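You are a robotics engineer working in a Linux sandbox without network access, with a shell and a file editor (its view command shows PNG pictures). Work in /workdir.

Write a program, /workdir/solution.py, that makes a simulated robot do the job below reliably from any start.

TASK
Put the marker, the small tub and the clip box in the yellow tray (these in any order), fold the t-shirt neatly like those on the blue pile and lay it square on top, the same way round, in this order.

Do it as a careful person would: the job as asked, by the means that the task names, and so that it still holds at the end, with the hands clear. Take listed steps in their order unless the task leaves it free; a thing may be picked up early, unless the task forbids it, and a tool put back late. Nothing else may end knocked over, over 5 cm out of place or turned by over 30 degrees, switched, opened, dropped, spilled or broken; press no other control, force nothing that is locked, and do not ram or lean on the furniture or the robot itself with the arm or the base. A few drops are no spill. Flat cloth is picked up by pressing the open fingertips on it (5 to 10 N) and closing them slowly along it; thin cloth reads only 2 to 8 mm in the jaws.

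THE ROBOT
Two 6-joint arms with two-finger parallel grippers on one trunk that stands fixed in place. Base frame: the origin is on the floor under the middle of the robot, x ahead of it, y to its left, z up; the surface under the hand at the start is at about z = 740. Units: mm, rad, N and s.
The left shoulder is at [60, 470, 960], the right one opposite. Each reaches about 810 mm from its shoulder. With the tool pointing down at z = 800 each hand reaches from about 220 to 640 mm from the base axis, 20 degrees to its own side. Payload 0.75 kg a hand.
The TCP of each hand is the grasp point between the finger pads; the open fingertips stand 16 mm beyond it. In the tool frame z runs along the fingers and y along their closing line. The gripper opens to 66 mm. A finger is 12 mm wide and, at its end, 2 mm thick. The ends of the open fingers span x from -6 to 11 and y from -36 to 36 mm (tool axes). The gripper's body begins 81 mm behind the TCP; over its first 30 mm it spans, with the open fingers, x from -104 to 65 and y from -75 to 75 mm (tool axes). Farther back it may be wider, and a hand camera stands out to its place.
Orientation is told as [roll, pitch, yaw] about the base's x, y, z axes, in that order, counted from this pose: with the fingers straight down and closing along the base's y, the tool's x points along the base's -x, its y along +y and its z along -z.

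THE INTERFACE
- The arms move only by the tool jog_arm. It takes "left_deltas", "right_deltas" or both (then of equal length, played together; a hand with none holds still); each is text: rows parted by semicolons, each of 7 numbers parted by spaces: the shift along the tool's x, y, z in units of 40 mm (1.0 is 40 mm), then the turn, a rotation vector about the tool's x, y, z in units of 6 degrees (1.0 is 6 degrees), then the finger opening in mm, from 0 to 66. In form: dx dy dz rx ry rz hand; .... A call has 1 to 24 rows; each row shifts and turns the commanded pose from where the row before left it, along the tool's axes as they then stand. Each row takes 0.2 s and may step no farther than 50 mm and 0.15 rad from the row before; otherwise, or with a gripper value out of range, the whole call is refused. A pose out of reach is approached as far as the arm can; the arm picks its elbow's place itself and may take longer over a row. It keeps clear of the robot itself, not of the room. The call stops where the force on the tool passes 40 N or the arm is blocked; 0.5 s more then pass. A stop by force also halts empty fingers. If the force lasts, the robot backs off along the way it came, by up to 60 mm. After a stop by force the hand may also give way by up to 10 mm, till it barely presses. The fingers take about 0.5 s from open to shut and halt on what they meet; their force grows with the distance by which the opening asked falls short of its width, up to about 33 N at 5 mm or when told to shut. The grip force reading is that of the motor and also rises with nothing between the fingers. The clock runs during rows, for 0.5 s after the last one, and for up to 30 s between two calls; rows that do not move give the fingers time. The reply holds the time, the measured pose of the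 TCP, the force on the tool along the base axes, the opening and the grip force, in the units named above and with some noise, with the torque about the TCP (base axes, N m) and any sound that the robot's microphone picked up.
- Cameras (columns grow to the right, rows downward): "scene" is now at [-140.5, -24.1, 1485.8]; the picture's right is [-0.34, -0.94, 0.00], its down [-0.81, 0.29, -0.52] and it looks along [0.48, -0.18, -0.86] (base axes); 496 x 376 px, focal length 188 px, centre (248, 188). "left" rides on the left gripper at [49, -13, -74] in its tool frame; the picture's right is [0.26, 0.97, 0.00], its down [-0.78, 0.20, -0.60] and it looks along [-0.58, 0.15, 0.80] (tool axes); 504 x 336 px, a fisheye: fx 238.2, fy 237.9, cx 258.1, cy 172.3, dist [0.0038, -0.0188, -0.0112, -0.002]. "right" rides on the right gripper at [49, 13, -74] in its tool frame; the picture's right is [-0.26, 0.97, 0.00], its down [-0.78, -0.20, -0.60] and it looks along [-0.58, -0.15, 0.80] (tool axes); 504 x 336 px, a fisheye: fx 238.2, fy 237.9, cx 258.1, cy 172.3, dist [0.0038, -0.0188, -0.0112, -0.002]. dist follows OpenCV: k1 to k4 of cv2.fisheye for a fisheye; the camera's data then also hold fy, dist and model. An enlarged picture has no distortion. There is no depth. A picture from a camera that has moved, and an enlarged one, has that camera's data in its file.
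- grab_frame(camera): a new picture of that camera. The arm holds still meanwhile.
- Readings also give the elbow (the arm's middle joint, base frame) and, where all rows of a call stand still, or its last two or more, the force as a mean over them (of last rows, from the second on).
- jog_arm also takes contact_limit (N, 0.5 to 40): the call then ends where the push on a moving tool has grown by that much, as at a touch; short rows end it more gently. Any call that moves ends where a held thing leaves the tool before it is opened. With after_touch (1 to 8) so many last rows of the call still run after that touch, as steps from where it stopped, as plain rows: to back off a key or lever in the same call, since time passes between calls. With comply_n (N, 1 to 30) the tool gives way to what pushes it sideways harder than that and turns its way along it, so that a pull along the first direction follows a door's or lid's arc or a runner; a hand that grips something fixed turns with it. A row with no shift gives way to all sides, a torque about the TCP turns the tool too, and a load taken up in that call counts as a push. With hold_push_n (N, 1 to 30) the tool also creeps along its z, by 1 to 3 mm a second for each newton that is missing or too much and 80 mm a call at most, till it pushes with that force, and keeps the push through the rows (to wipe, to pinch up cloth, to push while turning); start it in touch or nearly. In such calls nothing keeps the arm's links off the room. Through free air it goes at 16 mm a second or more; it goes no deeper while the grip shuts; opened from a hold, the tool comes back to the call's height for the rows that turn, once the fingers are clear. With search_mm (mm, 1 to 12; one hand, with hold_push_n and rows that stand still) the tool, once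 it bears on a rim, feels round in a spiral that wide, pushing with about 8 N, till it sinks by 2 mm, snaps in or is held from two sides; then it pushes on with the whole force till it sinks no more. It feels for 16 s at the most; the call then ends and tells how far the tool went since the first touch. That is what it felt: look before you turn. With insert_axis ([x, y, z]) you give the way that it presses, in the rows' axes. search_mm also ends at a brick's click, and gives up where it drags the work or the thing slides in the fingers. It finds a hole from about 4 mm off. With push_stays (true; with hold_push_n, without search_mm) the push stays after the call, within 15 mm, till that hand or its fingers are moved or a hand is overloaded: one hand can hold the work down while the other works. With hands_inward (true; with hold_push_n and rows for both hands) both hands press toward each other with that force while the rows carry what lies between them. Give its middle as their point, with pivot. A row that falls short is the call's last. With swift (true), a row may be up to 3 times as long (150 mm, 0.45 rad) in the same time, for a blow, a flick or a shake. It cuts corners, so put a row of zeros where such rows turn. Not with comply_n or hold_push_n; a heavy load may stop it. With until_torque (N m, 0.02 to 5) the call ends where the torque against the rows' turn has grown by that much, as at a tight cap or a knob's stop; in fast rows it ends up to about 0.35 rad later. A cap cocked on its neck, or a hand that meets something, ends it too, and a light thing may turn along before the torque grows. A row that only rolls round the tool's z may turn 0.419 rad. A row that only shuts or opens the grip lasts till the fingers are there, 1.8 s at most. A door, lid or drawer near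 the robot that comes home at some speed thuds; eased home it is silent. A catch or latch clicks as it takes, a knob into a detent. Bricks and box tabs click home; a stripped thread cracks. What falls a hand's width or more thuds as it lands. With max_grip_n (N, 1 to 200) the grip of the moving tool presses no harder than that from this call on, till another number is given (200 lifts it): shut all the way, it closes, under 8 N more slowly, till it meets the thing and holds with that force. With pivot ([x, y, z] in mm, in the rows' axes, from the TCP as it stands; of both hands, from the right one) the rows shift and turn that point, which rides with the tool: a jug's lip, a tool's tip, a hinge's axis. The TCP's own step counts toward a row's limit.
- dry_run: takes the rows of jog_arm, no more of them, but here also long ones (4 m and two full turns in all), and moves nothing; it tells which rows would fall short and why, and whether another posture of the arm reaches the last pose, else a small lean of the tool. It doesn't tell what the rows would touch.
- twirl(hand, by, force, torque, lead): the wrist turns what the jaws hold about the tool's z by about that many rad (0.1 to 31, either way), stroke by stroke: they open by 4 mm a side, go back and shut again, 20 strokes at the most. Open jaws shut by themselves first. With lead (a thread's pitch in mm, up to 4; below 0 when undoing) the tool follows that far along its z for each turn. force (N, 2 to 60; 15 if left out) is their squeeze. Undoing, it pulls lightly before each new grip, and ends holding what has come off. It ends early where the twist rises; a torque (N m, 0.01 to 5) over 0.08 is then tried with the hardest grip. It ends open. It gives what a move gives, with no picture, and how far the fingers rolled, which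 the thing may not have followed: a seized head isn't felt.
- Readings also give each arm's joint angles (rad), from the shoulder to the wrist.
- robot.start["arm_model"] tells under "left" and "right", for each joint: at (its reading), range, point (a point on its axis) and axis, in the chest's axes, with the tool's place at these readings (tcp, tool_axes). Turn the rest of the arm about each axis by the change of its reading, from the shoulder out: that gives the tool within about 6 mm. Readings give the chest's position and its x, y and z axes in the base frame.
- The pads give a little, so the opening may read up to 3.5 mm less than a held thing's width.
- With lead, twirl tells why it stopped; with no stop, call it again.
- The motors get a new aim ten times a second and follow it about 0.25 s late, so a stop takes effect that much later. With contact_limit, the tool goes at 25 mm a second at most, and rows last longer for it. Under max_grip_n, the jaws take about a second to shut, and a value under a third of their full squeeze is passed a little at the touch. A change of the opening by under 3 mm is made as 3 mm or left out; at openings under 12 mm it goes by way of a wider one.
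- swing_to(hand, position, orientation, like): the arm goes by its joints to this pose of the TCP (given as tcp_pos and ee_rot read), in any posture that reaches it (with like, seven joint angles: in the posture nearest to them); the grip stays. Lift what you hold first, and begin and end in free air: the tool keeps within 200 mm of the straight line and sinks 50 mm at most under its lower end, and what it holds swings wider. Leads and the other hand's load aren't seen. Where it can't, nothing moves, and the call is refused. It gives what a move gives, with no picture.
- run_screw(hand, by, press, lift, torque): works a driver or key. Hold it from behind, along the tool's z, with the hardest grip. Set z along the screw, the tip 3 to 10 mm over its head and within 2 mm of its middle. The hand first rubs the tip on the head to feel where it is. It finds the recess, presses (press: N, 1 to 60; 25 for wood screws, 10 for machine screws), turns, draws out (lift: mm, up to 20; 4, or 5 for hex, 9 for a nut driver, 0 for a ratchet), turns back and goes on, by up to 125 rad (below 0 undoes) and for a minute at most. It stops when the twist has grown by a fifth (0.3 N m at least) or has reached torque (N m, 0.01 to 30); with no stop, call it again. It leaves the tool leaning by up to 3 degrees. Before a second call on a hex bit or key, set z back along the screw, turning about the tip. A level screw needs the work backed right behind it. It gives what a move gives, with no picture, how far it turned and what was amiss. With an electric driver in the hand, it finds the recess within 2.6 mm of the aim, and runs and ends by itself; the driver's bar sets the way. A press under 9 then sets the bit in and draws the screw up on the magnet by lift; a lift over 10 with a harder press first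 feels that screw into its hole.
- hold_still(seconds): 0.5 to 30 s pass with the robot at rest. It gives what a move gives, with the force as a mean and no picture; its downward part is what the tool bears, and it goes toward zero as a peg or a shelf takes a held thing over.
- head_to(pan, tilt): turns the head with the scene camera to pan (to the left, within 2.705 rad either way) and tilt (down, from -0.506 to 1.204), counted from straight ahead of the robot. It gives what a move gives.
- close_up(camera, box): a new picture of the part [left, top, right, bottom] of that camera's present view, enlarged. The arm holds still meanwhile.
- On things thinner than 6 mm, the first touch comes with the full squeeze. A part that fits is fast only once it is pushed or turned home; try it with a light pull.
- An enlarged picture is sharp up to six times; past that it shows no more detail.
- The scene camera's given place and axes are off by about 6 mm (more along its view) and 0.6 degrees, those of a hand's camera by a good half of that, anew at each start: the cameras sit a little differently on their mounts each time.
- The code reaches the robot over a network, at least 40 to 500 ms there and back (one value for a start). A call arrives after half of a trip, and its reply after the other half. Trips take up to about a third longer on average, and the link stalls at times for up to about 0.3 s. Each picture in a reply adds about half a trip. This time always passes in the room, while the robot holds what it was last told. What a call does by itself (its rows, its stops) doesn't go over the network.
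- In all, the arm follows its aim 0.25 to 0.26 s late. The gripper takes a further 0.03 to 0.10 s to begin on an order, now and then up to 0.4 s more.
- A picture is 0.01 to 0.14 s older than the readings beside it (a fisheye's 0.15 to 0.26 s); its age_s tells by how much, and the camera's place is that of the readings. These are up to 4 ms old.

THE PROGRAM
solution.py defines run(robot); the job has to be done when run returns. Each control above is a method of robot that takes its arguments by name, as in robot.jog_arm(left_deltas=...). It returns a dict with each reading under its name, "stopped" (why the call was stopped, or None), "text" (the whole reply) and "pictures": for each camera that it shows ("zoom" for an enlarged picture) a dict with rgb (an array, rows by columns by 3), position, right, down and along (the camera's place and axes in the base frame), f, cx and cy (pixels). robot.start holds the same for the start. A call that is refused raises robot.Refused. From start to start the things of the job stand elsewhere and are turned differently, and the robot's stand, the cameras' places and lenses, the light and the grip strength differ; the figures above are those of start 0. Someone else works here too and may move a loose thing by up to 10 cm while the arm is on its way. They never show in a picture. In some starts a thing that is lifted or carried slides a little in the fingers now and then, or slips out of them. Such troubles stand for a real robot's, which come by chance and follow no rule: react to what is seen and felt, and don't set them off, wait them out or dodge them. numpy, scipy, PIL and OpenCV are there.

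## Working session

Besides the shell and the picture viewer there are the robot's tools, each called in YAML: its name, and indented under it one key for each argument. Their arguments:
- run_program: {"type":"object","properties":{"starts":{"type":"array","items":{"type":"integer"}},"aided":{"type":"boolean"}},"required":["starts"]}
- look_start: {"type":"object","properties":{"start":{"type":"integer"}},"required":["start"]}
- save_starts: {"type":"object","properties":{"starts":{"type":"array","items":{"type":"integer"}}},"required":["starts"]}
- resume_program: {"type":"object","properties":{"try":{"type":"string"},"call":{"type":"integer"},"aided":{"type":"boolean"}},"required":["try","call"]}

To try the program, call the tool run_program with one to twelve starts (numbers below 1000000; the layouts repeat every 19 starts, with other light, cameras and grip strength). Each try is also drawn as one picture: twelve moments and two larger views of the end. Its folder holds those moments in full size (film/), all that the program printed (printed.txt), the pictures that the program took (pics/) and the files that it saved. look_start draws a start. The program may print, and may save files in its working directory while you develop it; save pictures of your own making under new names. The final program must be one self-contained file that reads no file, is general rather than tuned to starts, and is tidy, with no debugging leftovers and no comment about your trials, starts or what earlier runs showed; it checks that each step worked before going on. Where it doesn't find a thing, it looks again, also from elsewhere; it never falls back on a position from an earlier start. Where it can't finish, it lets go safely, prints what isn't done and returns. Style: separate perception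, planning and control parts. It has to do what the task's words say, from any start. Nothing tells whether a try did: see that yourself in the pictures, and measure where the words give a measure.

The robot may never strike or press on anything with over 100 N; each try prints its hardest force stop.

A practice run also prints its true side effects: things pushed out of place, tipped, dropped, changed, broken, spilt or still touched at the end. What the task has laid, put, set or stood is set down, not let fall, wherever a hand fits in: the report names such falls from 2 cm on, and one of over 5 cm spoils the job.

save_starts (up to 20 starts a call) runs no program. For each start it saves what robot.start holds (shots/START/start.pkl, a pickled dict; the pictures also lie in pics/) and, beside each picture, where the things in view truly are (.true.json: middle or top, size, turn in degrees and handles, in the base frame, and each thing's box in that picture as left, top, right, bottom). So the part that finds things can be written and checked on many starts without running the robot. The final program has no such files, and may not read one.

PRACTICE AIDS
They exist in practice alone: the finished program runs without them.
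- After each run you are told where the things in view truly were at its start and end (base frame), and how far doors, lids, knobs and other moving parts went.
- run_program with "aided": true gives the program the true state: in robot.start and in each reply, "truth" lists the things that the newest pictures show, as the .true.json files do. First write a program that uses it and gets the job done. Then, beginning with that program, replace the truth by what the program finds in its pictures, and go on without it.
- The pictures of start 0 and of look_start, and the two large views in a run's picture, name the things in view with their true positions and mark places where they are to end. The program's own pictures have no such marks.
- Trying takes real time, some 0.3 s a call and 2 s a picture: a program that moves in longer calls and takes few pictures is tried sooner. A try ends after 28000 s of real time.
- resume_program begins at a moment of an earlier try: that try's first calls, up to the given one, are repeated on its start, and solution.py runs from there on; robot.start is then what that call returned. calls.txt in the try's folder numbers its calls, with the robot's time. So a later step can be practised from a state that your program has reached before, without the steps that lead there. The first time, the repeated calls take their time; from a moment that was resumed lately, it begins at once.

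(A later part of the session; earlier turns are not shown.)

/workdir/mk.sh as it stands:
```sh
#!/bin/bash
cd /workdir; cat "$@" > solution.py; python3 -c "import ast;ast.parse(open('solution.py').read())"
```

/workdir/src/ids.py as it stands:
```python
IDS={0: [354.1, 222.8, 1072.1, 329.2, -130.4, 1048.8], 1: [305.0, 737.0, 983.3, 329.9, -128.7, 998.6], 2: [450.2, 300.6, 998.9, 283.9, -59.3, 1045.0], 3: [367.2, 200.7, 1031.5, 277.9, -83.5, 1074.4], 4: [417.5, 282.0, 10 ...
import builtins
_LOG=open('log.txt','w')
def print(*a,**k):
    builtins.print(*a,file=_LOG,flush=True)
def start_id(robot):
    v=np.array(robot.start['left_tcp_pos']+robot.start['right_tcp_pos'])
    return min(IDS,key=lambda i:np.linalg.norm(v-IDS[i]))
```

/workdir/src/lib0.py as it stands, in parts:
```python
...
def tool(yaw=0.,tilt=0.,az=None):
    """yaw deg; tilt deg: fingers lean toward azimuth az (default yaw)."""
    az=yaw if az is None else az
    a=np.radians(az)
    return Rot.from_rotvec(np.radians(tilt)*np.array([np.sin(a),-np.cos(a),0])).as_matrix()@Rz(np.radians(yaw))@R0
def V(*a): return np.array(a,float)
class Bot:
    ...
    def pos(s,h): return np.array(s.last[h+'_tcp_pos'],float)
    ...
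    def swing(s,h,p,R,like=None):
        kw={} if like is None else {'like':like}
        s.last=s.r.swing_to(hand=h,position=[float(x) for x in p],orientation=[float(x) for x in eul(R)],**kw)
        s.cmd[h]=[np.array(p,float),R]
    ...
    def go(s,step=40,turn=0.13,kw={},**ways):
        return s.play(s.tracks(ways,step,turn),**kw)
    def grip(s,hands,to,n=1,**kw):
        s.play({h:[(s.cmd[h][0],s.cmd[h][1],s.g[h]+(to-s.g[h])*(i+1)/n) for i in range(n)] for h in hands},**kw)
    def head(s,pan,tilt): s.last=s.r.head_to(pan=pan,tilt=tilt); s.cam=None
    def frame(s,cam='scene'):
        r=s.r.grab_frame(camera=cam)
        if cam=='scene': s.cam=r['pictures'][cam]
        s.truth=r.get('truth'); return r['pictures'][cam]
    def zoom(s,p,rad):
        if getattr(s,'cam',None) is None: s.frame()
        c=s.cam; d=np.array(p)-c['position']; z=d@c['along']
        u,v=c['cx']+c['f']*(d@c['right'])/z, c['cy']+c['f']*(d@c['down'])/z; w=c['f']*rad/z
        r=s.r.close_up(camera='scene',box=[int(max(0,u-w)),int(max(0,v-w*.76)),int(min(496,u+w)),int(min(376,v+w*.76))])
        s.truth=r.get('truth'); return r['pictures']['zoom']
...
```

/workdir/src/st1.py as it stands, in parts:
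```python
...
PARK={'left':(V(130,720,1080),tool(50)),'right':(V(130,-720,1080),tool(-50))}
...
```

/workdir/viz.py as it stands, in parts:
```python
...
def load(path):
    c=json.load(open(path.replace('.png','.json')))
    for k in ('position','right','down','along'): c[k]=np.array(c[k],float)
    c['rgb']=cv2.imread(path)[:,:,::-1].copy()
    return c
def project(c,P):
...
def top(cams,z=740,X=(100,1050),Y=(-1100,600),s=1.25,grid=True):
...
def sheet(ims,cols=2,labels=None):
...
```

```bash
cd /workdir; cat > multi.py <<'EOF'
import sys,glob,cv2
from viz import *
# multi.py RUN hang|top|last
ds=sorted(glob.glob(f'runs/{sys.argv[1]}*'),key=lambda d:int(''.join(c for c in d.split('start')[-1].split('_')[0] if c.isdigit()) or 0))
mode=sys.argv[2]; cols=int(sys.argv[3]) if len(sys.argv)>3 else 3
ims=[];lab=[]
for d in ds:
    zs=sorted(glob.glob(d+'/pics/*zoom.png'))
    if mode=='top':
        k=eval(sys.argv[4]) if len(sys.argv)>4 else [-2,-1]
        try: ims.append(top([load(zs[i]) for i in k],X=(150,950),Y=(-650,550),s=1200*cols/1500)); lab.append(d.split('_')[-1])
        except IndexError: pass
    else:
        for i in eval(mode):
            if -len(zs)<=i<len(zs):
                s=1500/cols/496; ims.append(cv2.resize(cv2.imread(zs[i]),None,fx=s,fy=s,interpolation=cv2.INTER_AREA)); lab.append(d.split('_')[-1]+' '+os.path.basename(zs[i])[:3])
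cv2.imwrite(sys.argv[5] if len(sys.argv)>5 else 'tmp/a.png',sheet(ims,cols,lab))
EOF
python3 multi.py 006 top 2; mv tmp/a.png tmp/b.png; python3 multi.py 006 [0] 3; grep -h -A2 -E '^\[(up|down|pinch)' runs/006_start[2467]/log.txt | cut -c1-170
```

```text
[pinch] t=87.2 real=147 stop=None []
     left [419.0, -9.9, 757.6] cmd [-3.5  2.7  0.9] drot [0.6 1.4 0.1] F [-6.1, 8.1, 7.1] w 3.1 30.4
     right [324.3, -411.1, 757.9] cmd [-2.4 -0.1  0.6] drot [-0.1  0.2 -0.4] F [-1.3, -0.2, 8.3] w 5.9 5.1
[up] t=93.2 real=201 stop=stopped in row 23 (right hand): the held thing left the tool; the commanded pose is now the measured one [('stopped in row 23 (right hand)', 'th
     left [512.3, 201.3, 1343.5] cmd [0. 0. 0.] drot [-5.5 -6.1  2.2] F [-3.6, 2.0, -5.4] w 2.8 30.9
     right [520.3, -431.0, 1350.6] cmd [0. 0. 0.] drot [  0.7 -10.8  -0.5] F [-2.7, 0.3, -4.1] w 0.0 26.6
--
[down] t=103.8 real=283 stop=None [('right hand out of reach, approached as far as the arm can', "row 1 (row 1: the arm would meet the robot's body; short by 25.0 mm and 
     left [-4.5, 321.3, 985.0] cmd [ 274.5 -106.3 -195. ] drot [ -8.3 -22.9   7.3] F [1.1, -2.4, 1.1] w 2.8 30.1
     right [99.6, -446.1, 976.2] cmd [ 170.4   11.1 -186.2] drot [  0.4 -20.6  -0.8] F [3.3, -1.0, 1.1] w 0.0 25.8
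--
[pinch] t=89.0 real=133 stop=None []
     left [420.4, -14.6, 757.1] cmd [-4.3  5.7  0.1] drot [ 2.3  3.1 -0.1] F [1.4, -0.4, 8.0] w 3.4 32.9
     right [327.2, -411.9, 757.7] cmd [-2.4  0.   0.3] drot [-0.2  1.  -0.1] F [-0.7, -0.5, 8.7] w 0.0 13.0
[up] t=94.8 real=182 stop=None []
     left [500.8, 263.9, 1376.2] cmd [ 19.2 -13.9  23.8] drot [ 0.7  1.1 -0. ] F [3.7, -1.5, 3.5] w 3.1 33.3
     right [522.9, -470.1, 1381.9] cmd [-2.9  0.1 18.1] drot [-0.6 -2.1 -0.1] F [0.4, 0.6, -2.8] w 0.0 13.1
--
[down] t=106.8 real=277 stop=None []
     left [273.1, 244.9, 773.7] cmd [-3.1  5.1 16.3] drot [ 2.4  3.1 -0.1] F [1.3, -1.1, 2.6] w 3.1 33.5
     right [274.0, -470.5, 791.8] cmd [-4.   0.5 -1.8] drot [-0.3  1.2 -0.1] F [0.8, 0.7, 3.4] w 0.0 13.2
--
[pinch] t=81.8 real=118 stop=None []
     left [416.5, -12.1, 758.6] cmd [-2.3  4.9  0.2] drot [1.4 2.  0.5] F [3.5, -6.0, 10.6] w 3.5 30.1
     right [324.2, -411.6, 757.8] cmd [-0.1  0.   0.1] drot [0.  0.4 0. ] F [0.3, 0.5, 7.6] w 0.0 17.7
[up] t=86.7 real=161 stop=None []
     left [517.3, 240.3, 1272.5] cmd [ 2.7 -5.3 27.5] drot [ 0.1 -0.5  0.8] F [7.1, -3.1, 3.7] w 3.5 30.3
     right [525.1, -454.3, 1282.2] cmd [-5.1 -0.7 17.8] drot [-0.2 -2.5  0.1] F [2.5, 0.6, 1.2] w 0.0 17.7
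--
[down] t=96.0 real=236 stop=None []
     left [276.3, 231.3, 779.2] cmd [-6.3  3.7 10.8] drot [1.9 2.1 0.3] F [1.7, -0.6, 2.4] w 3.5 29.9
     right [271.5, -456.0, 790.7] cmd [-1.5  1.  -0.7] drot [-0.2  0.4 -0.2] F [0.6, -1.0, 3.1] w 0.0 17.2
--
[pinch] t=78.4 real=117 stop=None []
     left [414.4, -5.9, 759.5] cmd [-0.1  0.3  7.5] drot [0.3 1.3 0.3] F [-6.9, 9.0, 2.9] w 0.0 21.0
     right [324.0, -411.3, 757.4] cmd [-0.5 -0.6  0.2] drot [0.2 0.5 0.1] F [0.1, -1.1, 9.3] w 4.2 28.0
[up] t=85.2 real=237 stop=None []
     left [509.9, 237.9, 1457.8] cmd [10.1 -2.9 22.2] drot [ 0.2 -0.2  0.2] F [-1.7, 0.2, -3.2] w 0.0 21.0
     right [516.5, -452.9, 1475.8] cmd [ 3.5 -2.1  4.2] drot [ 0.3 -0.5 -0.2] F [-0.3, 0.5, 2.0] w 3.5 28.0
--
[down] t=93.9 real=308 stop=None []
     left [275.1, 232.0, 779.5] cmd [-5.1  3.  10.5] drot [1.4 2.1 0.2] F [1.5, -1.1, 3.0] w 0.0 20.4
     right [272.1, -452.8, 790.3] cmd [-2.1 -2.2 -0.3] drot [-0.1  0.6  0.1] F [2.1, 0.2, 2.1] w 3.5 27.8
```

View /workdir/tmp/a.png

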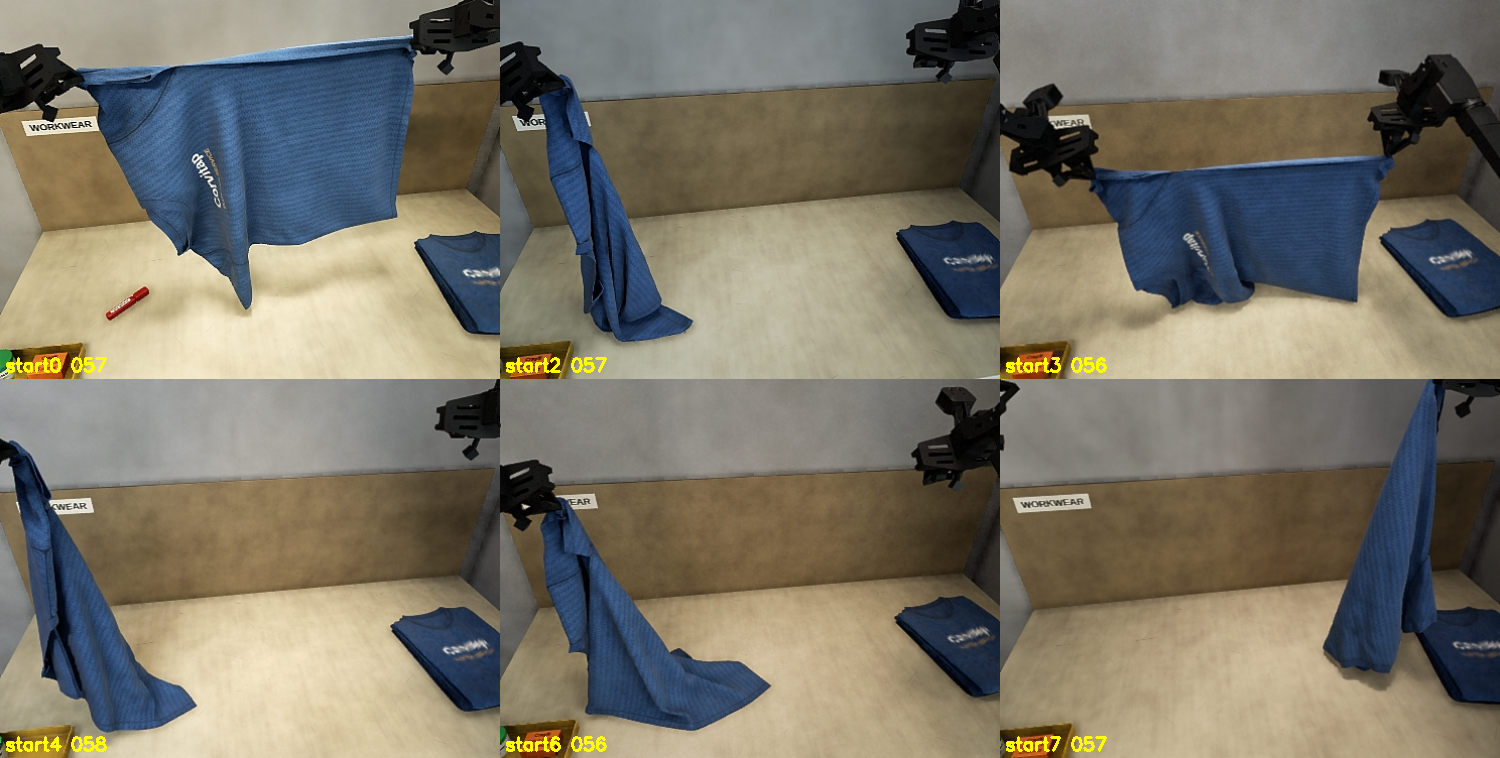

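View /workdir/tmp/b.png

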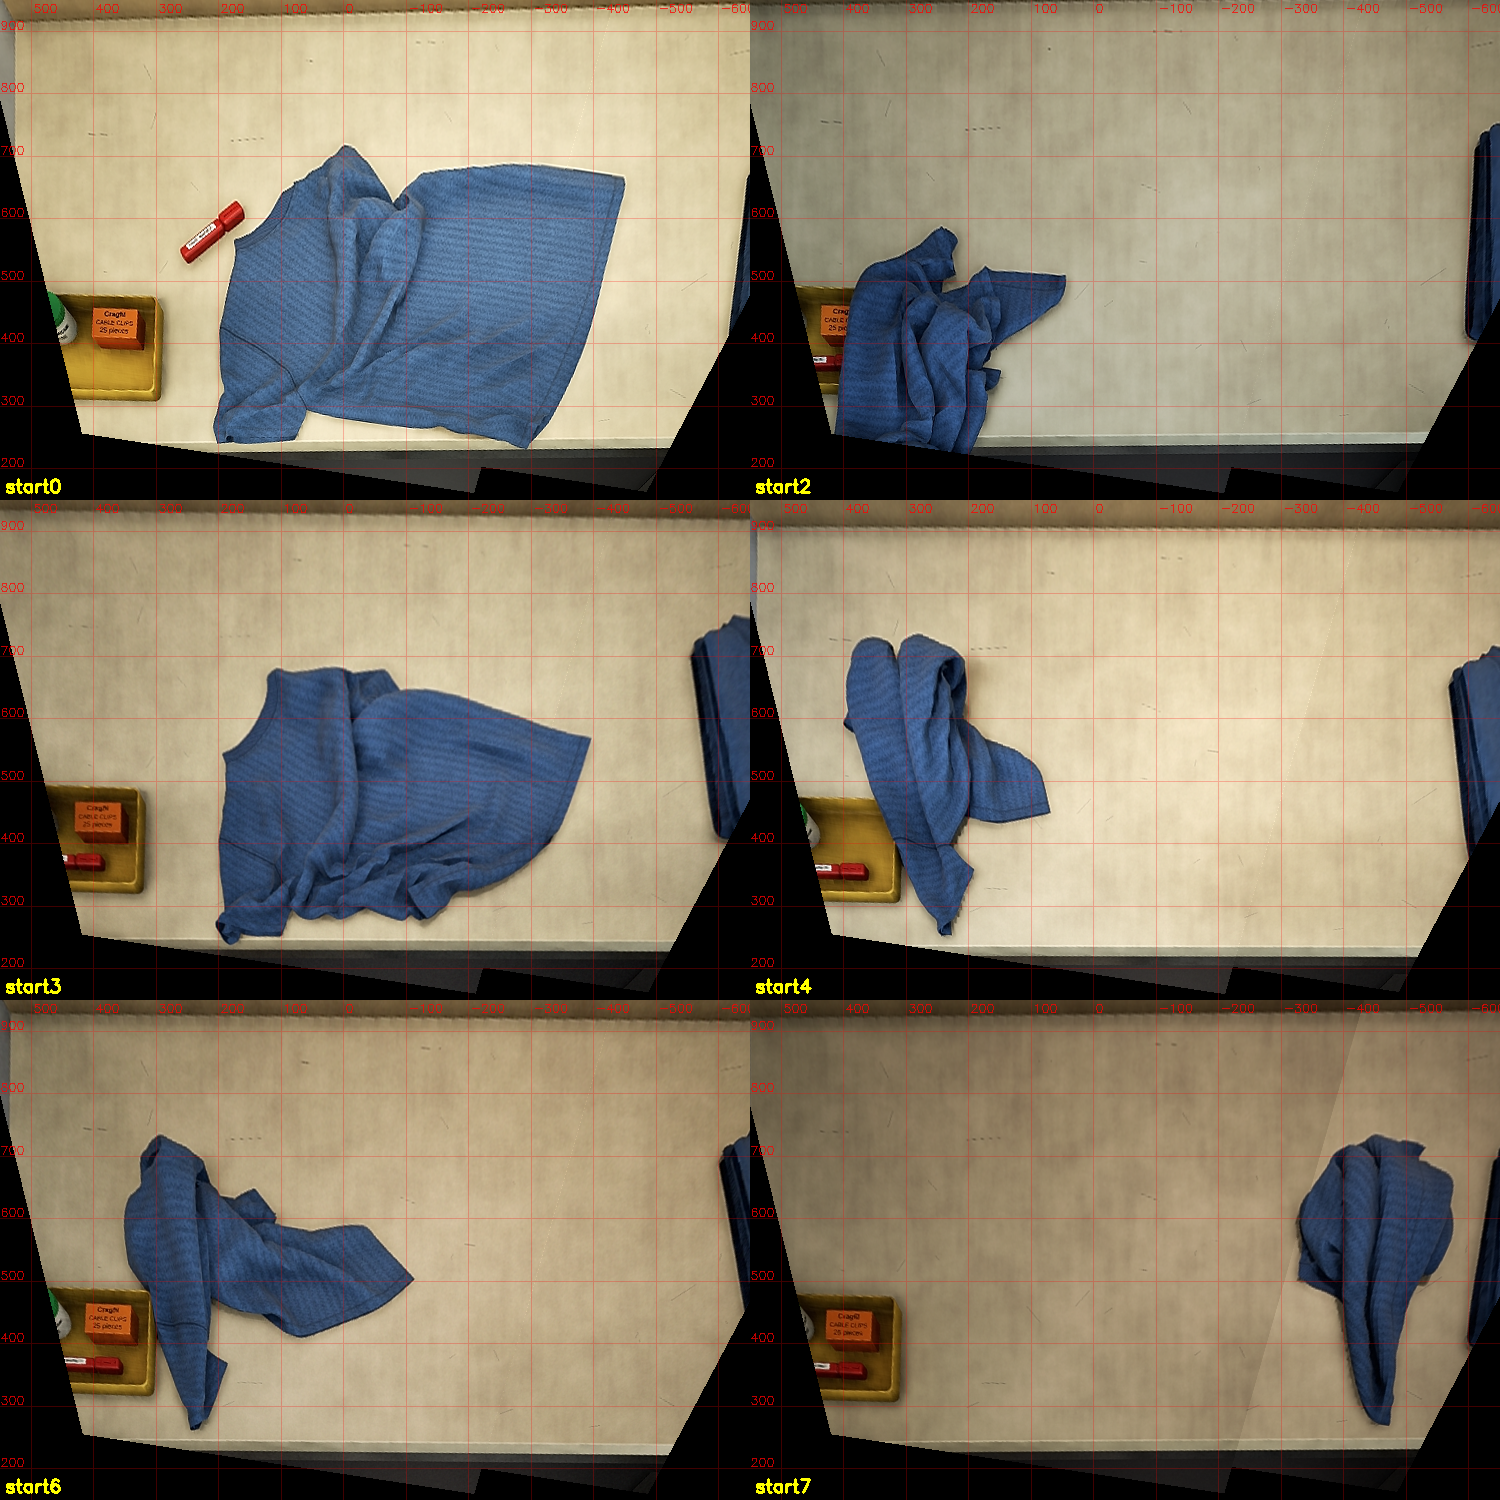

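```bash
cd /workdir; cat > src/e4.py <<'EOF'
def run(robot):
    b=Bot(robot); v=start_id(robot)
    b.swing('left',*PARK['left']); b.head(-0.15,0.85)
    spots=[(345,-390),(420,-420),(400,-290),(440,-200),(590,-440),(660,-420),(600,-330),(660,-300)]
    tests=[(44,7,0),(44,7,-4),(44,7,4),(44,7,-8),(44,7,8),(44,15,0),(66,7,0),(28,7,0)]
    for (x,y),(op,push,roll) in zip(spots,tests):
        tilt=0 if x<600 else 10
        R=Rot.from_euler('x',roll,degrees=True).as_matrix()@tool(0,tilt); P=V(x,y,758)
        b.go(step=49,turn=.145,right=[(P+V(0,0,70),R,op),(P+V(0,0,22),R,op)])
        b.frame('right')
        b.go(step=6,kw=dict(contact_limit=4),right=[(b.cmd['right'][0]+V(0,0,-45),None)])
        z=b.pos('right')[2]; t0=b.last['t']
        b.grip(['right'],0,8,hold_push_n=push)
        r=b.last; w=r['right_gripper_width']; f=r['right_finger_force']; z2=b.pos('right')[2]; e=r['right_ee_rot']
        b.frame('right')
        b.go(right=[(b.cmd['right'][0]+V(0,0,35),None)])
        print(v,op,push,roll,'z',z,z2,'roll',round(np.degrees(e[0]),1),'w',w,f,'F',r['right_force'][2],'tq',r['right_ft_torque'][0],'dt',round(r['t']-t0,1),'after',b.last['right_gripper_width'],b.last['right_finger_force'],round(time.time()-b.t0))
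        b.grip(['right'],30,1)
EOF
./mk.sh src/lib0.py src/ids.py src/st1.py src/e4.py
```

```text
(no output)
```

run_program:
  starts: [0,2,3,4,6,7,9,10,11,12]

```text
start 0: the program ran to its end; ended at 95 s after 58 calls; force stops 0; side effects: work tee is still touched; picture: runs/007_start0/film.png
truly, at the start (base frame, mm): marker middle [644.0, 165.0, 750.0], turned -50.0 degrees; yellow tray top [347.0, 167.0, 744.0], turned -89.0 degrees; small tub middle [491.0, 227.0, 763.0], turned -79.0 degrees; clip box middle [515.0, 84.0, 754.0], turned -105.0 degrees; work t-shirt middle [543.0, -171.0, 757.0], its own corners (two of the hem, then the upper outer ends) [[769.0, -450.0, 742.0], [291.0, -436.0, 742.0], [457.0, 14.0, 743.0], [637.0, -1.0, 741.0]], the middle of its top edge [566.0, -48.0, 776.0], 49% lying open; yellow tray middle [347.0, 167.0, 755.0], turned -89.0 degrees
truly, at the end (base frame, mm): marker middle [644.0, 165.0, 750.0], turned -50.0 degrees; yellow tray top [347.0, 167.0, 744.0], turned -89.0 degrees; small tub middle [491.0, 227.0, 763.0], turned -79.0 degrees; clip box middle [515.0, 84.0, 754.0], turned -105.0 degrees; work t-shirt middle [537.0, -169.0, 757.0], its own corners (two of the hem, then the upper outer ends) [[721.0, -333.0, 750.0], [298.0, -452.0, 744.0], [457.0, 14.0, 743.0], [637.0, 0.0, 741.0]], the middle of its top edge [566.0, -50.0, 776.0], 42% lying open

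start 2: the program ran to its end; ended at 97 s after 58 calls; force stops 0; side effects: work tee is still touched; picture: runs/007_start2/film.png
truly, at the start (base frame, mm): marker middle [660.0, 170.0, 750.0], turned -77.0 degrees; yellow tray top [356.0, 161.0, 744.0], turned -94.0 degrees; small tub middle [513.0, 242.0, 763.0], turned -73.0 degrees; clip box middle [518.0, 136.0, 754.0], turned -93.0 degrees; work t-shirt middle [543.0, -171.0, 757.0], its own corners (two of the hem, then the upper outer ends) [[769.0, -450.0, 742.0], [291.0, -436.0, 742.0], [457.0, 14.0, 743.0], [637.0, -1.0, 741.0]], the middle of its top edge [566.0, -48.0, 776.0], 49% lying open; yellow tray middle [356.0, 161.0, 755.0], turned -94.0 degrees
truly, at the end (base frame, mm): marker middle [660.0, 170.0, 750.0], turned -77.0 degrees; yellow tray top [356.0, 161.0, 744.0], turned -94.0 degrees; small tub middle [513.0, 242.0, 763.0], turned -73.0 degrees; clip box middle [518.0, 136.0, 754.0], turned -93.0 degrees; work t-shirt middle [538.0, -172.0, 757.0], its own corners (two of the hem, then the upper outer ends) [[717.0, -385.0, 755.0], [312.0, -469.0, 742.0], [457.0, 14.0, 743.0], [637.0, 0.0, 741.0]], the middle of its top edge [566.0, -51.0, 776.0], 43% lying open; folded blue t-shirt middle [567.0, -739.0, 749.0], turned -94.0 degrees

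start 3: the program ran to its end; ended at 92 s after 58 calls; force stops 0; side effects: work tee is still touched; picture: runs/007_start3/film.png
truly, at the start (base frame, mm): marker middle [569.0, 117.0, 750.0], turned -92.0 degrees; yellow tray top [346.0, 233.0, 744.0], turned -90.0 degrees; small tub middle [494.0, 239.0, 763.0], turned -80.0 degrees; clip box middle [497.0, 126.0, 754.0], turned -131.0 degrees; work t-shirt middle [543.0, -171.0, 757.0], its own corners (two of the hem, then the upper outer ends) [[769.0, -450.0, 742.0], [291.0, -436.0, 742.0], [457.0, 14.0, 743.0], [637.0, -1.0, 741.0]], the middle of its top edge [566.0, -48.0, 776.0], 49% lying open; yellow tray middle [346.0, 233.0, 755.0], turned -90.0 degrees
truly, at the end (base frame, mm): marker middle [569.0, 117.0, 750.0], turned -92.0 degrees; yellow tray top [346.0, 233.0, 744.0], turned -90.0 degrees; small tub middle [494.0, 239.0, 763.0], turned -80.0 degrees; clip box middle [497.0, 126.0, 754.0], turned -131.0 degrees; work t-shirt middle [539.0, -171.0, 757.0], its own corners (two of the hem, then the upper outer ends) [[736.0, -339.0, 748.0], [313.0, -456.0, 748.0], [457.0, 14.0, 743.0], [637.0, 0.0, 741.0]], the middle of its top edge [566.0, -51.0, 776.0], 43% lying open; folded blue t-shirt middle [608.0, -709.0, 749.0], turned -83.0 degrees; folded blue t-shirt middle [594.0, -725.0, 769.0], turned -80.0 degrees

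start 4: the program ran to its end; ended at 95 s after 58 calls; force stops 0; side effects: work tee is still touched; picture: runs/007_start4/film.png
truly, at the start (base frame, mm): marker middle [609.0, 145.0, 750.0], turned -73.0 degrees; yellow tray top [362.0, 210.0, 744.0], turned -90.0 degrees; small tub middle [504.0, 238.0, 763.0], turned -73.0 degrees; clip box middle [497.0, 127.0, 754.0], turned -101.0 degrees; work t-shirt middle [543.0, -171.0, 757.0], its own corners (two of the hem, then the upper outer ends) [[769.0, -449.0, 742.0], [292.0, -436.0, 742.0], [457.0, 14.0, 743.0], [637.0, 0.0, 741.0]], the middle of its top edge [566.0, -48.0, 776.0], 49% lying open; yellow tray middle [362.0, 210.0, 755.0], turned -90.0 degrees
truly, at the end (base frame, mm): marker middle [609.0, 145.0, 750.0], turned -73.0 degrees; yellow tray top [362.0, 210.0, 744.0], turned -90.0 degrees; small tub middle [504.0, 238.0, 763.0], turned -73.0 degrees; clip box middle [497.0, 127.0, 754.0], turned -101.0 degrees; work t-shirt middle [539.0, -172.0, 757.0], its own corners (two of the hem, then the upper outer ends) [[671.0, -415.0, 749.0], [299.0, -449.0, 747.0], [457.0, 14.0, 743.0], [637.0, 0.0, 741.0]], the middle of its top edge [566.0, -51.0, 776.0], 44% lying open; folded blue t-shirt middle [570.0, -721.0, 749.0], turned -84.0 degrees

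start 6: the program ran to its end; ended at 95 s after 58 calls; force stops 0; side effects: work tee is still touched; picture: runs/007_start6/film.png
truly, at the start (base frame, mm): marker middle [624.0, 192.0, 750.0], turned -71.0 degrees; yellow tray top [365.0, 190.0, 744.0], turned -90.0 degrees; small tub middle [505.0, 253.0, 763.0], turned -78.0 degrees; clip box middle [510.0, 139.0, 754.0], turned -102.0 degrees; work t-shirt middle [543.0, -171.0, 757.0], its own corners (two of the hem, then the upper outer ends) [[769.0, -450.0, 742.0], [291.0, -436.0, 742.0], [457.0, 14.0, 743.0], [637.0, -1.0, 741.0]], the middle of its top edge [566.0, -48.0, 776.0], 49% lying open; yellow tray middle [365.0, 190.0, 755.0], turned -90.0 degrees
truly, at the end (base frame, mm): marker middle [624.0, 192.0, 750.0], turned -71.0 degrees; yellow tray top [365.0, 190.0, 744.0], turned -90.0 degrees; small tub middle [505.0, 253.0, 763.0], turned -78.0 degrees; clip box middle [510.0, 139.0, 754.0], turned -102.0 degrees; work t-shirt middle [540.0, -171.0, 757.0], its own corners (two of the hem, then the upper outer ends) [[734.0, -401.0, 752.0], [317.0, -461.0, 746.0], [457.0, 14.0, 743.0], [637.0, 0.0, 741.0]], the middle of its top edge [566.0, -50.0, 776.0], 44% lying open

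start 7: the program ran to its end; ended at 92 s after 58 calls; force stops 0; side effects: work tee is still touched; picture: runs/007_start7/film.png
truly, at the start (base frame, mm): marker middle [575.0, 169.0, 750.0], turned -88.0 degrees; yellow tray top [344.0, 221.0, 744.0], turned -91.0 degrees; small tub middle [502.0, 232.0, 763.0], turned -48.0 degrees; clip box middle [497.0, 105.0, 754.0], turned -74.0 degrees; work t-shirt middle [543.0, -171.0, 757.0], its own corners (two of the hem, then the upper outer ends) [[769.0, -450.0, 742.0], [291.0, -436.0, 742.0], [457.0, 14.0, 743.0], [637.0, -1.0, 741.0]], the middle of its top edge [566.0, -48.0, 776.0], 49% lying open; yellow tray middle [344.0, 221.0, 755.0], turned -91.0 degrees
truly, at the end (base frame, mm): marker middle [575.0, 169.0, 750.0], turned -88.0 degrees; yellow tray top [344.0, 221.0, 744.0], turned -91.0 degrees; small tub middle [502.0, 232.0, 763.0], turned -48.0 degrees; clip box middle [497.0, 105.0, 754.0], turned -74.0 degrees; work t-shirt middle [539.0, -172.0, 757.0], its own corners (two of the hem, then the upper outer ends) [[720.0, -415.0, 742.0], [312.0, -462.0, 743.0], [457.0, 14.0, 743.0], [637.0, 0.0, 741.0]], the middle of its top edge [566.0, -51.0, 776.0], 44% lying open

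start 9: the program ran to its end; ended at 95 s after 58 calls; force stops 0; side effects: work tee is still touched; picture: runs/007_start9/film.png
truly, at the start (base frame, mm): marker middle [611.0, 139.0, 750.0], turned -60.0 degrees; yellow tray top [363.0, 180.0, 744.0], turned -95.0 degrees; small tub middle [508.0, 205.0, 763.0], turned -96.0 degrees; clip box middle [517.0, 125.0, 754.0], turned -87.0 degrees; work t-shirt middle [543.0, -171.0, 757.0], its own corners (two of the hem, then the upper outer ends) [[769.0, -450.0, 742.0], [291.0, -436.0, 742.0], [457.0, 14.0, 743.0], [637.0, -1.0, 741.0]], the middle of its top edge [566.0, -48.0, 776.0], 49% lying open; yellow tray middle [363.0, 180.0, 755.0], turned -95.0 degrees
truly, at the end (base frame, mm): marker middle [611.0, 139.0, 750.0], turned -60.0 degrees; yellow tray top [363.0, 180.0, 744.0], turned -95.0 degrees; small tub middle [508.0, 205.0, 763.0], turned -96.0 degrees; clip box middle [517.0, 125.0, 754.0], turned -87.0 degrees; work t-shirt middle [545.0, -167.0, 758.0], its own corners (two of the hem, then the upper outer ends) [[654.0, -420.0, 748.0], [337.0, -455.0, 742.0], [457.0, 14.0, 743.0], [637.0, 0.0, 741.0]], the middle of its top edge [566.0, -48.0, 776.0], 41% lying open; folded blue t-shirt middle [542.0, -711.0, 749.0], turned -110.0 degrees; folded blue t-shirt middle [527.0, -719.0, 769.0], turned -107.0 degrees

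start 10: the program ran to its end; ended at 98 s after 58 calls; force stops 0; side effects: work tee is still touched; picture: runs/007_start10/film.png
truly, at the start (base frame, mm): marker middle [663.0, 112.0, 750.0], turned -53.0 degrees; yellow tray top [344.0, 156.0, 744.0], turned -88.0 degrees; small tub middle [493.0, 211.0, 763.0], turned -82.0 degrees; clip box middle [498.0, 64.0, 754.0], turned -114.0 degrees; work t-shirt middle [543.0, -171.0, 757.0], its own corners (two of the hem, then the upper outer ends) [[769.0, -449.0, 742.0], [292.0, -436.0, 742.0], [457.0, 14.0, 743.0], [637.0, 0.0, 741.0]], the middle of its top edge [566.0, -48.0, 776.0], 49% lying open; yellow tray middle [344.0, 156.0, 755.0], turned -88.0 degrees
truly, at the end (base frame, mm): marker middle [663.0, 112.0, 750.0], turned -53.0 degrees; yellow tray top [344.0, 156.0, 744.0], turned -88.0 degrees; small tub middle [493.0, 211.0, 763.0], turned -82.0 degrees; clip box middle [498.0, 64.0, 754.0], turned -114.0 degrees; work t-shirt middle [539.0, -173.0, 757.0], its own corners (two of the hem, then the upper outer ends) [[725.0, -440.0, 751.0], [313.0, -462.0, 751.0], [457.0, 14.0, 743.0], [637.0, 0.0, 741.0]], the middle of its top edge [566.0, -50.0, 776.0], 46% lying open; folded blue t-shirt middle [628.0, -732.0, 749.0], turned -103.0 degrees; folded blue t-shirt middle [612.0, -734.0, 769.0], turned -100.0 degrees

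start 11: the program ran to its end; ended at 118 s after 58 calls; force stops 0; side effects: work tee is still touched; picture: runs/007_start11/film.png
truly, at the start (base frame, mm): marker middle [647.0, 130.0, 750.0], turned -104.0 degrees; yellow tray top [355.0, 179.0, 744.0], turned -95.0 degrees; small tub middle [510.0, 251.0, 763.0], turned -66.0 degrees; clip box middle [512.0, 145.0, 754.0], turned -102.0 degrees; work t-shirt middle [543.0, -171.0, 757.0], its own corners (two of the hem, then the upper outer ends) [[769.0, -449.0, 742.0], [292.0, -436.0, 742.0], [457.0, 14.0, 743.0], [637.0, 0.0, 741.0]], the middle of its top edge [566.0, -48.0, 776.0], 49% lying open; yellow tray middle [355.0, 179.0, 755.0], turned -95.0 degrees
truly, at the end (base frame, mm): marker middle [647.0, 130.0, 750.0], turned -104.0 degrees; yellow tray top [355.0, 179.0, 744.0], turned -95.0 degrees; small tub middle [510.0, 251.0, 763.0], turned -66.0 degrees; clip box middle [512.0, 145.0, 754.0], turned -102.0 degrees; work t-shirt middle [540.0, -169.0, 758.0], its own corners (two of the hem, then the upper outer ends) [[666.0, -443.0, 754.0], [302.0, -437.0, 742.0], [457.0, 14.0, 743.0], [637.0, 0.0, 741.0]], the middle of its top edge [566.0, -48.0, 776.0], 42% lying open; folded blue t-shirt middle [645.0, -716.0, 749.0], turned -91.0 degrees; folded blue t-shirt middle [628.0, -722.0, 769.0], turned -88.0 degrees

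start 12: the program ran to its end; ended at 115 s after 58 calls; force stops 0; side effects: work tee is still touched; picture: runs/007_start12/film.png
truly, at the start (base frame, mm): marker middle [583.0, 180.0, 750.0], turned -80.0 degrees; yellow tray top [341.0, 148.0, 744.0], turned -90.0 degrees; small tub middle [494.0, 215.0, 763.0], turned -68.0 degrees; clip box middle [510.0, 115.0, 754.0], turned -120.0 degrees; work t-shirt middle [543.0, -171.0, 757.0], its own corners (two of the hem, then the upper outer ends) [[769.0, -450.0, 742.0], [291.0, -436.0, 742.0], [457.0, 14.0, 743.0], [637.0, -1.0, 741.0]], the middle of its top edge [566.0, -48.0, 776.0], 49% lying open; yellow tray middle [341.0, 148.0, 755.0], turned -90.0 degrees
truly, at the end (base frame, mm): marker middle [583.0, 180.0, 750.0], turned -80.0 degrees; yellow tray top [341.0, 148.0, 744.0], turned -90.0 degrees; small tub middle [494.0, 215.0, 763.0], turned -68.0 degrees; clip box middle [510.0, 115.0, 754.0], turned -120.0 degrees; work t-shirt middle [542.0, -176.0, 756.0], its own corners (two of the hem, then the upper outer ends) [[740.0, -453.0, 754.0], [305.0, -452.0, 745.0], [457.0, 14.0, 743.0], [637.0, 0.0, 741.0]], the middle of its top edge [566.0, -52.0, 776.0], 47% lying open; folded blue t-shirt middle [634.0, -732.0, 749.0], turned -87.0 degrees; folded blue t-shirt middle [619.0, -742.0, 769.0], turned -85.0 degrees
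```

```bash
cd /workdir; cat runs/007*/log.txt
```

```text
0 44 7 0 z 758.9 758.8 roll 1.1 w 4.0 33.3 F 8.6 tq 0.04 dt 4.2 after 4.0 33.0 108
0 44 7 -4 z 760.1 758.6 roll -2.7 w 4.0 33.1 F 11.1 tq -0.01 dt 4.7 after 4.0 33.0 247
0 44 7 4 z 760.8 759.3 roll 5.1 w 0.0 25.5 F 6.1 tq -0.01 dt 9.1 after 0.0 26.1 380
0 44 7 -8 z 762.3 758.8 roll -7.0 w 0.0 25.8 F 7.6 tq -0.04 dt 4.0 after 0.0 25.7 452
0 44 7 8 z 762.1 759.5 roll 9.1 w 1.9 32.7 F 8.3 tq -0.01 dt 3.0 after 1.9 33.0 545
0 44 15 0 z 760.0 759.6 roll 1.5 w 3.6 33.5 F 17.3 tq 0.04 dt 8.9 after 3.6 32.6 684
0 66 7 0 z 764.4 761.2 roll 1.7 w 2.9 33.1 F 9.8 tq -0.04 dt 4.1 after 2.9 32.5 799
0 28 7 0 z 763.2 762.6 roll 1.8 w 5.3 27.8 F 8.4 tq -0.05 dt 3.3 after 5.3 27.7 910
10 44 7 0 z 758.7 758.4 roll 1.2 w 4.1 32.8 F 9.8 tq -0.01 dt 3.3 after 4.1 33.3 122
10 44 7 -4 z 759.3 758.4 roll -2.8 w 1.9 32.9 F 9.0 tq 0.02 dt 6.1 after 1.9 32.9 245
10 44 7 4 z 760.6 759.3 roll 5.1 w 3.7 33.0 F 11.2 tq -0.12 dt 3.4 after 3.7 32.9 344
10 44 7 -8 z 762.0 758.7 roll -6.9 w 0.0 21.5 F 9.6 tq -0.17 dt 5.6 after 0.0 22.1 477
10 44 7 8 z 762.1 758.5 roll 9.4 w 0.0 25.8 F 6.6 tq 0.01 dt 3.5 after 0.0 25.8 564
10 44 15 0 z 759.8 759.6 roll 1.5 w 4.1 33.0 F 16.5 tq -0.03 dt 3.4 after 3.7 33.0 640
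10 66 7 0 z 761.5 761.5 roll 1.8 w 5.2 5.5 F 9.6 tq -0.03 dt 7.8 after 3.0 33.5 803
10 28 7 0 z 760.2 760.0 roll 1.5 w 1.9 29.4 F 8.2 tq 0.08 dt 2.7 after 1.9 29.6 873
11 44 7 0 z 758.9 758.0 roll 1.0 w 0.0 25.9 F 9.9 tq -0.03 dt 4.6 after 0.0 26.2 61
11 44 7 -4 z 758.8 758.6 roll -3.1 w 3.9 33.0 F 10.0 tq -0.02 dt 4.4 after 3.9 32.7 167
11 44 7 4 z 759.6 757.2 roll 5.0 w 0.0 24.3 F 10.6 tq -0.09 dt 13.1 after 0.0 25.1 319
11 44 7 -8 z 759.7 757.8 roll -7.1 w 0.0 21.7 F 9.8 tq -0.05 dt 5.2 after 0.0 21.6 416
11 44 7 8 z 761.5 757.6 roll 9.2 w 1.8 32.7 F 9.6 tq 0.06 dt 3.3 after 1.8 33.0 522
11 44 15 0 z 759.0 757.9 roll 1.3 w 3.3 33.3 F 15.3 tq 0.03 dt 4.7 after 3.3 33.2 608
11 66 7 0 z 763.5 761.3 roll 1.4 w 4.5 3.8 F 8.9 tq -0.03 dt 7.9 after 3.0 33.4 775
11 28 7 0 z 758.4 757.4 roll 1.7 w 2.1 32.6 F 13.6 tq 0.02 dt 8.7 after 2.1 32.9 899
12 44 7 0 z 758.8 758.5 roll 1.2 w 3.5 3.3 F 10.0 tq 0.0 dt 8.8 after 2.1 33.1 126
12 44 7 -4 z 759.5 758.5 roll -2.5 w 2.1 33.5 F 10.2 tq 0.03 dt 3.2 after 2.1 33.3 206
12 44 7 4 z 760.3 758.4 roll 5.3 w 0.0 25.9 F 8.0 tq 0.02 dt 4.3 after 0.0 25.5 285
12 44 7 -8 z 761.4 757.6 roll -6.5 w 0.0 26.0 F 11.0 tq -0.08 dt 2.7 after 0.0 25.2 340
12 44 7 8 z 762.9 758.2 roll 9.4 w 0.0 19.8 F 10.7 tq -0.04 dt 7.4 after 0.0 20.6 473
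12 44 15 0 z 760.3 759.9 roll 1.4 w 3.7 33.1 F 15.1 tq -0.06 dt 4.0 after 3.5 32.7 569
12 66 7 0 z 760.6 759.8 roll 1.7 w 8.7 3.8 F 8.8 tq -0.02 dt 9.4 after 5.5 29.0 762
12 28 7 0 z 760.2 760.1 roll 1.7 w 3.5 25.7 F 7.4 tq -0.02 dt 2.8 after 3.2 26.4 837
2 44 7 0 z 758.6 758.5 roll 0.9 w 5.3 4.9 F 8.5 tq 0.01 dt 7.3 after 5.3 4.4 109
2 44 7 -4 z 759.6 758.1 roll -2.8 w 2.0 33.5 F 9.2 tq 0.08 dt 3.6 after 2.0 32.8 191
2 44 7 4 z 760.1 758.9 roll 5.4 w 2.2 32.6 F 9.2 tq -0.04 dt 3.9 after 2.2 33.3 259
2 44 7 -8 z 762.0 757.3 roll -7.1 w 0.0 25.9 F 10.4 tq -0.06 dt 2.3 after 0.0 25.6 324
2 44 7 8 z 761.8 759.1 roll 9.2 w 2.0 32.6 F 9.1 tq 0.01 dt 3.1 after 2.0 33.4 414
2 44 15 0 z 760.7 760.3 roll 1.0 w 5.9 6.5 F 15.7 tq -0.04 dt 12.4 after 4.8 3.6 618
2 66 7 0 z 761.0 761.0 roll 1.4 w 6.2 21.4 F 10.0 tq 0.0 dt 9.0 after 6.2 21.6 787
2 28 7 0 z 764.6 763.9 roll 1.3 w 2.2 25.5 F 8.4 tq 0.07 dt 3.0 after 2.2 25.0 862
3 44 7 0 z 757.3 757.6 roll 1.1 w 5.4 8.5 F 10.4 tq 0.02 dt 8.4 after 5.3 7.2 124
3 44 7 -4 z 758.6 757.7 roll -2.8 w 1.9 32.9 F 8.9 tq 0.03 dt 2.4 after 1.9 33.2 188
3 44 7 4 z 759.6 757.7 roll 5.2 w 2.0 32.7 F 9.4 tq -0.03 dt 7.6 after 1.9 33.1 281
3 44 7 -8 z 760.8 757.6 roll -6.5 w 0.0 26.0 F 8.9 tq -0.09 dt 3.6 after 0.0 25.4 358
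3 44 7 8 z 761.3 758.2 roll 9.2 w 2.0 33.3 F 9.6 tq 0.0 dt 2.8 after 2.0 33.0 437
3 44 15 0 z 758.5 758.4 roll 1.2 w 5.4 4.7 F 16.7 tq -0.08 dt 7.4 after 2.9 33.0 560
3 66 7 0 z 758.9 758.9 roll 1.6 w 7.5 25.0 F 8.7 tq -0.03 dt 4.0 after 7.1 24.2 656
3 28 7 0 z 763.0 762.3 roll 1.5 w 2.0 32.9 F 7.5 tq 0.0 dt 2.4 after 2.0 33.1 772
4 44 7 0 z 758.6 757.8 roll 1.1 w 4.0 33.0 F 9.7 tq -0.07 dt 3.9 after 4.0 33.2 115
4 44 7 -4 z 758.4 758.1 roll -2.5 w 3.1 33.2 F 10.4 tq 0.05 dt 3.6 after 2.9 33.1 211
4 44 7 4 z 759.8 757.2 roll 5.3 w 0.0 21.0 F 12.7 tq -0.03 dt 3.4 after 0.0 20.2 284
4 44 7 -8 z 760.5 758.6 roll -6.6 w 1.9 33.1 F 10.2 tq -0.03 dt 3.0 after 2.1 33.1 348
4 44 7 8 z 761.9 758.8 roll 9.3 w 2.1 32.7 F 9.5 tq -0.01 dt 3.4 after 2.1 33.7 427
4 44 15 0 z 756.9 756.4 roll 1.3 w 3.8 33.1 F 15.9 tq -0.04 dt 4.0 after 3.8 33.1 525
4 66 7 0 z 758.0 757.4 roll 1.7 w 4.2 26.3 F 9.3 tq 0.1 dt 4.0 after 4.2 26.6 637
4 28 7 0 z 770.6 757.4 roll 1.8 w 1.7 33.3 F 8.1 tq -0.07 dt 4.0 after 1.5 33.0 773
6 44 7 0 z 758.3 758.0 roll 1.3 w 5.8 5.5 F 9.9 tq 0.01 dt 7.2 after 5.8 4.7 95
6 44 7 -4 z 758.8 757.8 roll -2.5 w 2.2 30.0 F 9.8 tq -0.03 dt 3.8 after 2.2 30.0 194
6 44 7 4 z 760.2 758.5 roll 5.3 w 2.2 30.0 F 10.0 tq 0.06 dt 3.6 after 1.9 29.9 259
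6 44 7 -8 z 761.7 759.0 roll -6.6 w 4.2 5.7 F 9.6 tq 0.01 dt 8.2 after 1.9 30.6 412
6 44 7 8 z 761.5 758.0 roll 9.3 w 0.0 23.9 F 8.3 tq -0.04 dt 2.6 after 0.0 23.9 497
6 44 15 0 z 760.7 758.0 roll 1.4 w 3.5 30.1 F 16.4 tq 0.0 dt 3.8 after 3.5 30.0 588
6 66 7 0 z 759.6 759.6 roll 1.7 w 8.0 7.0 F 9.7 tq 0.05 dt 8.5 after 7.4 6.2 717
6 28 7 0 z 759.5 759.0 roll 1.3 w 3.2 11.4 F 8.7 tq 0.01 dt 7.9 after 2.6 9.9 842
7 44 7 0 z 757.7 757.5 roll 1.1 w 4.2 28.0 F 9.0 tq -0.03 dt 3.8 after 4.2 29.2 78
7 44 7 -4 z 758.8 757.7 roll -2.7 w 4.9 6.0 F 8.3 tq 0.04 dt 7.4 after 4.5 6.7 257
7 44 7 4 z 759.6 757.6 roll 5.0 w 0.0 21.7 F 10.6 tq -0.01 dt 3.0 after 0.0 22.2 322
7 44 7 -8 z 760.9 757.8 roll -6.9 w 5.6 5.5 F 8.4 tq 0.12 dt 7.6 after 2.1 28.0 464
7 44 7 8 z 761.1 757.6 roll 9.3 w 2.1 27.4 F 8.5 tq 0.02 dt 2.8 after 2.1 27.5 554
7 44 15 0 z 760.1 759.3 roll 1.3 w 5.6 3.8 F 17.1 tq -0.06 dt 7.7 after 5.2 3.4 673
7 66 7 0 z 760.3 759.8 roll 1.6 w 8.0 5.7 F 9.8 tq -0.02 dt 7.6 after 7.3 4.2 805
7 28 7 0 z 761.1 759.7 roll 1.4 w 0.0 22.0 F 9.0 tq 0.02 dt 3.2 after 0.0 22.2 870
9 44 7 0 z 758.6 757.4 roll 1.1 w 0.0 23.1 F 6.5 tq 0.02 dt 3.9 after 0.0 23.5 58
9 44 7 -4 z 758.2 758.1 roll -3.1 w 5.3 7.8 F 9.0 tq 0.02 dt 8.1 after 5.3 7.9 188
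9 44 7 4 z 759.2 756.2 roll 5.2 w 0.0 22.7 F 10.5 tq -0.02 dt 9.1 after 0.0 22.9 301
9 44 7 -8 z 759.3 757.1 roll -6.8 w 0.0 21.1 F 8.9 tq -0.08 dt 3.3 after 0.0 21.9 358
9 44 7 8 z 761.0 755.5 roll 9.0 w 0.0 25.7 F 8.6 tq 0.04 dt 2.9 after 0.0 26.1 443
9 44 15 0 z 760.5 758.3 roll 1.3 w 2.0 33.4 F 16.9 tq 0.08 dt 3.1 after 2.0 32.9 534
9 66 7 0 z 763.5 761.5 roll 1.3 w 7.6 8.9 F 8.1 tq -0.09 dt 8.0 after 6.7 5.5 681
9 28 7 0 z 764.0 760.6 roll 1.4 w 2.0 29.0 F 7.9 tq -0.05 dt 2.5 after 2.0 28.9 768
```

```bash
cd /workdir; cat > cal0.py <<'EOF'
import json,pickle,numpy as np,itertools
from viz import *
from scipy.optimize import least_squares
from scipy.spatial.transform import Rotation as Rot
np.set_printoptions(precision=1,suppress=True,linewidth=150)
for i in range(19):
  d=pickle.load(open(f'shots/{i}/start.pkl','rb'))
  for cam in ('left','scene'):
    c=d['pictures'][cam]; T=json.load(open(f'shots/{i}/pics/000_{cam}.true.json'))['things']
    T=[t for t in T if 'box' in t and 'size' in t and len(t['size'])==3]
    if len(T)<3: continue
    tcp=np.array(d['left_tcp_pos']) if cam=='left' else c['position']
    h,w=c['rgb'].shape[:2]
    def res(x):
        R=Rot.from_rotvec(np.radians(x[:3])).as_matrix(); k=dict(c)
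        for a in('right','down','along'): k[a]=R@c[a]
        k['position']=tcp+R@(c['position']-tcp)+x[3:]
        o=[]
        for t in T:
            P=np.array(list(itertools.product((-.5,.5),repeat=3)))*t['size']@Rot.from_euler('z',t['yaw'],degrees=True).as_matrix().T+t['centre']
            u,v=project(k,P); b=np.array(t['box'],float); e=np.array([u.min(),v.min(),u.max(),v.max()])-b
            o+=list(e*((b>0)&(b<np.array([w,h,w,h])-1)))
        return np.array(o+list(x[3:]/15))
    s=least_squares(res,np.zeros(6),loss='soft_l1')
    if cam=='left': print(i,cam,len(T),'rot',s.x[:3],'dp',s.x[3:],'rms',round(np.sqrt(np.mean(s.fun**2)),2),d['left_joint angles'])
EOF
python3 cal0.py
```

```text
0 left 4 rot [ 0.5 -3.6  2.1] dp [ -8.7   5.8 -11.9] rms 4.22 [0.698, 0.093, 0.0, 1.415, 0.0, 1.644, 0.698]
1 left 3 rot [-7.5 20.9  1.1] dp [101.9  -6.6 -19.1] rms 5.15 [-0.826, 0.063, 0.0, 1.752, -0.003, 1.361, -0.826]
2 left 4 rot [ 2.3 -2.2  0.9] dp [-10.  -13.1  -1.9] rms 12.45 [0.41, 0.246, 0.0, 1.452, -0.002, 1.459, 0.408]
3 left 4 rot [-5.9 -7.1 -2.8] dp [-33.1  -0.7  -6. ] rms 2.43 [0.721, 0.178, 0.0, 1.438, 0.0, 1.539, 0.719]
4 left 4 rot [-1.1 -6.7  1.9] dp [-30.1 -11.1  -9. ] rms 11.78 [0.485, 0.168, 0.0, 1.518, -0.002, 1.468, 0.483]
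5 left 4 rot [ 2.3 -1.6 -2. ] dp [-13.3  -6.1   1.9] rms 5.62 [0.726, 0.201, 0.0, 1.482, 0.002, 1.47, 0.724]
6 left 4 rot [ 1.9 -4.4 -1.3] dp [-13.8  -6.8 -20. ] rms 2.74 [0.703, 0.119, 0.0, 1.616, 0.0, 1.417, 0.703]
7 left 4 rot [ 2.2 -4.8 -0.7] dp [-25.  -11.2 -22. ] rms 3.38 [0.595, 0.122, 0.0, 1.449, 0.002, 1.583, 0.593]
8 left 4 rot [-1.9  1.   2.5] dp [-13.9  -3.8   6.1] rms 0.7 [1.04, 0.136, 0.0, 1.332, 0.002, 1.686, 1.038]
9 left 4 rot [ 2.8 -2.6  1.5] dp [-16.1  -5.9 -11. ] rms 3.05 [0.742, 0.265, 0.0, 1.407, 0.002, 1.48, 0.74]
10 left 3 rot [ 2.2 -4.9  0.7] dp [-26.9 -21.7 -25.1] rms 1.89 [0.703, 0.124, 0.0, 1.611, 0.002, 1.419, 0.702]
11 left 4 rot [ 3.4 -4.4  6. ] dp [-13.7 -15.8 -10.2] rms 3.22 [0.864, 0.052, 0.0, 1.408, -0.002, 1.691, 0.864]
12 left 4 rot [ 5.8 -3.  -0.3] dp [-36.8 -26.2 -15.5] rms 6.54 [0.707, 0.127, 0.0, 1.545, 0.002, 1.48, 0.705]
13 left 4 rot [ 2.1 -2.2 -0.5] dp [-11.4 -16.4  -7.2] rms 3.25 [0.869, 0.094, 0.0, 1.353, 0.0, 1.707, 0.869]
14 left 4 rot [ 0.2 -2.5  0.1] dp [  7.   11.8 -12.8] rms 9.88 [0.705, 0.134, 0.0, 1.627, -0.002, 1.391, 0.703]
15 left 4 rot [-3.6  2.5 -0.4] dp [0.9 2.7 3.4] rms 8.67 [0.712, 0.155, 0.0, 1.559, 0.0, 1.44, 0.71]
16 left 4 rot [ 0.1 -3.  -0.4] dp [ -2.   10.8 -18.9] rms 2.5 [0.639, 0.269, 0.0, 1.436, 0.0, 1.449, 0.637]
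17 left 4 rot [-1.1 -1.3  0.2] dp [-17.6 -13.5  -0.8] rms 4.62 [0.7, 0.099, 0.0, 1.583, 0.0, 1.47, 0.698]
18 left 3 rot [-1.  -0.9  0.6] dp [ 0.1 -0.   0.1] rms 9.62 [-0.848, 0.044, 0.0, 1.491, 0.0, 1.646, -0.848]
```

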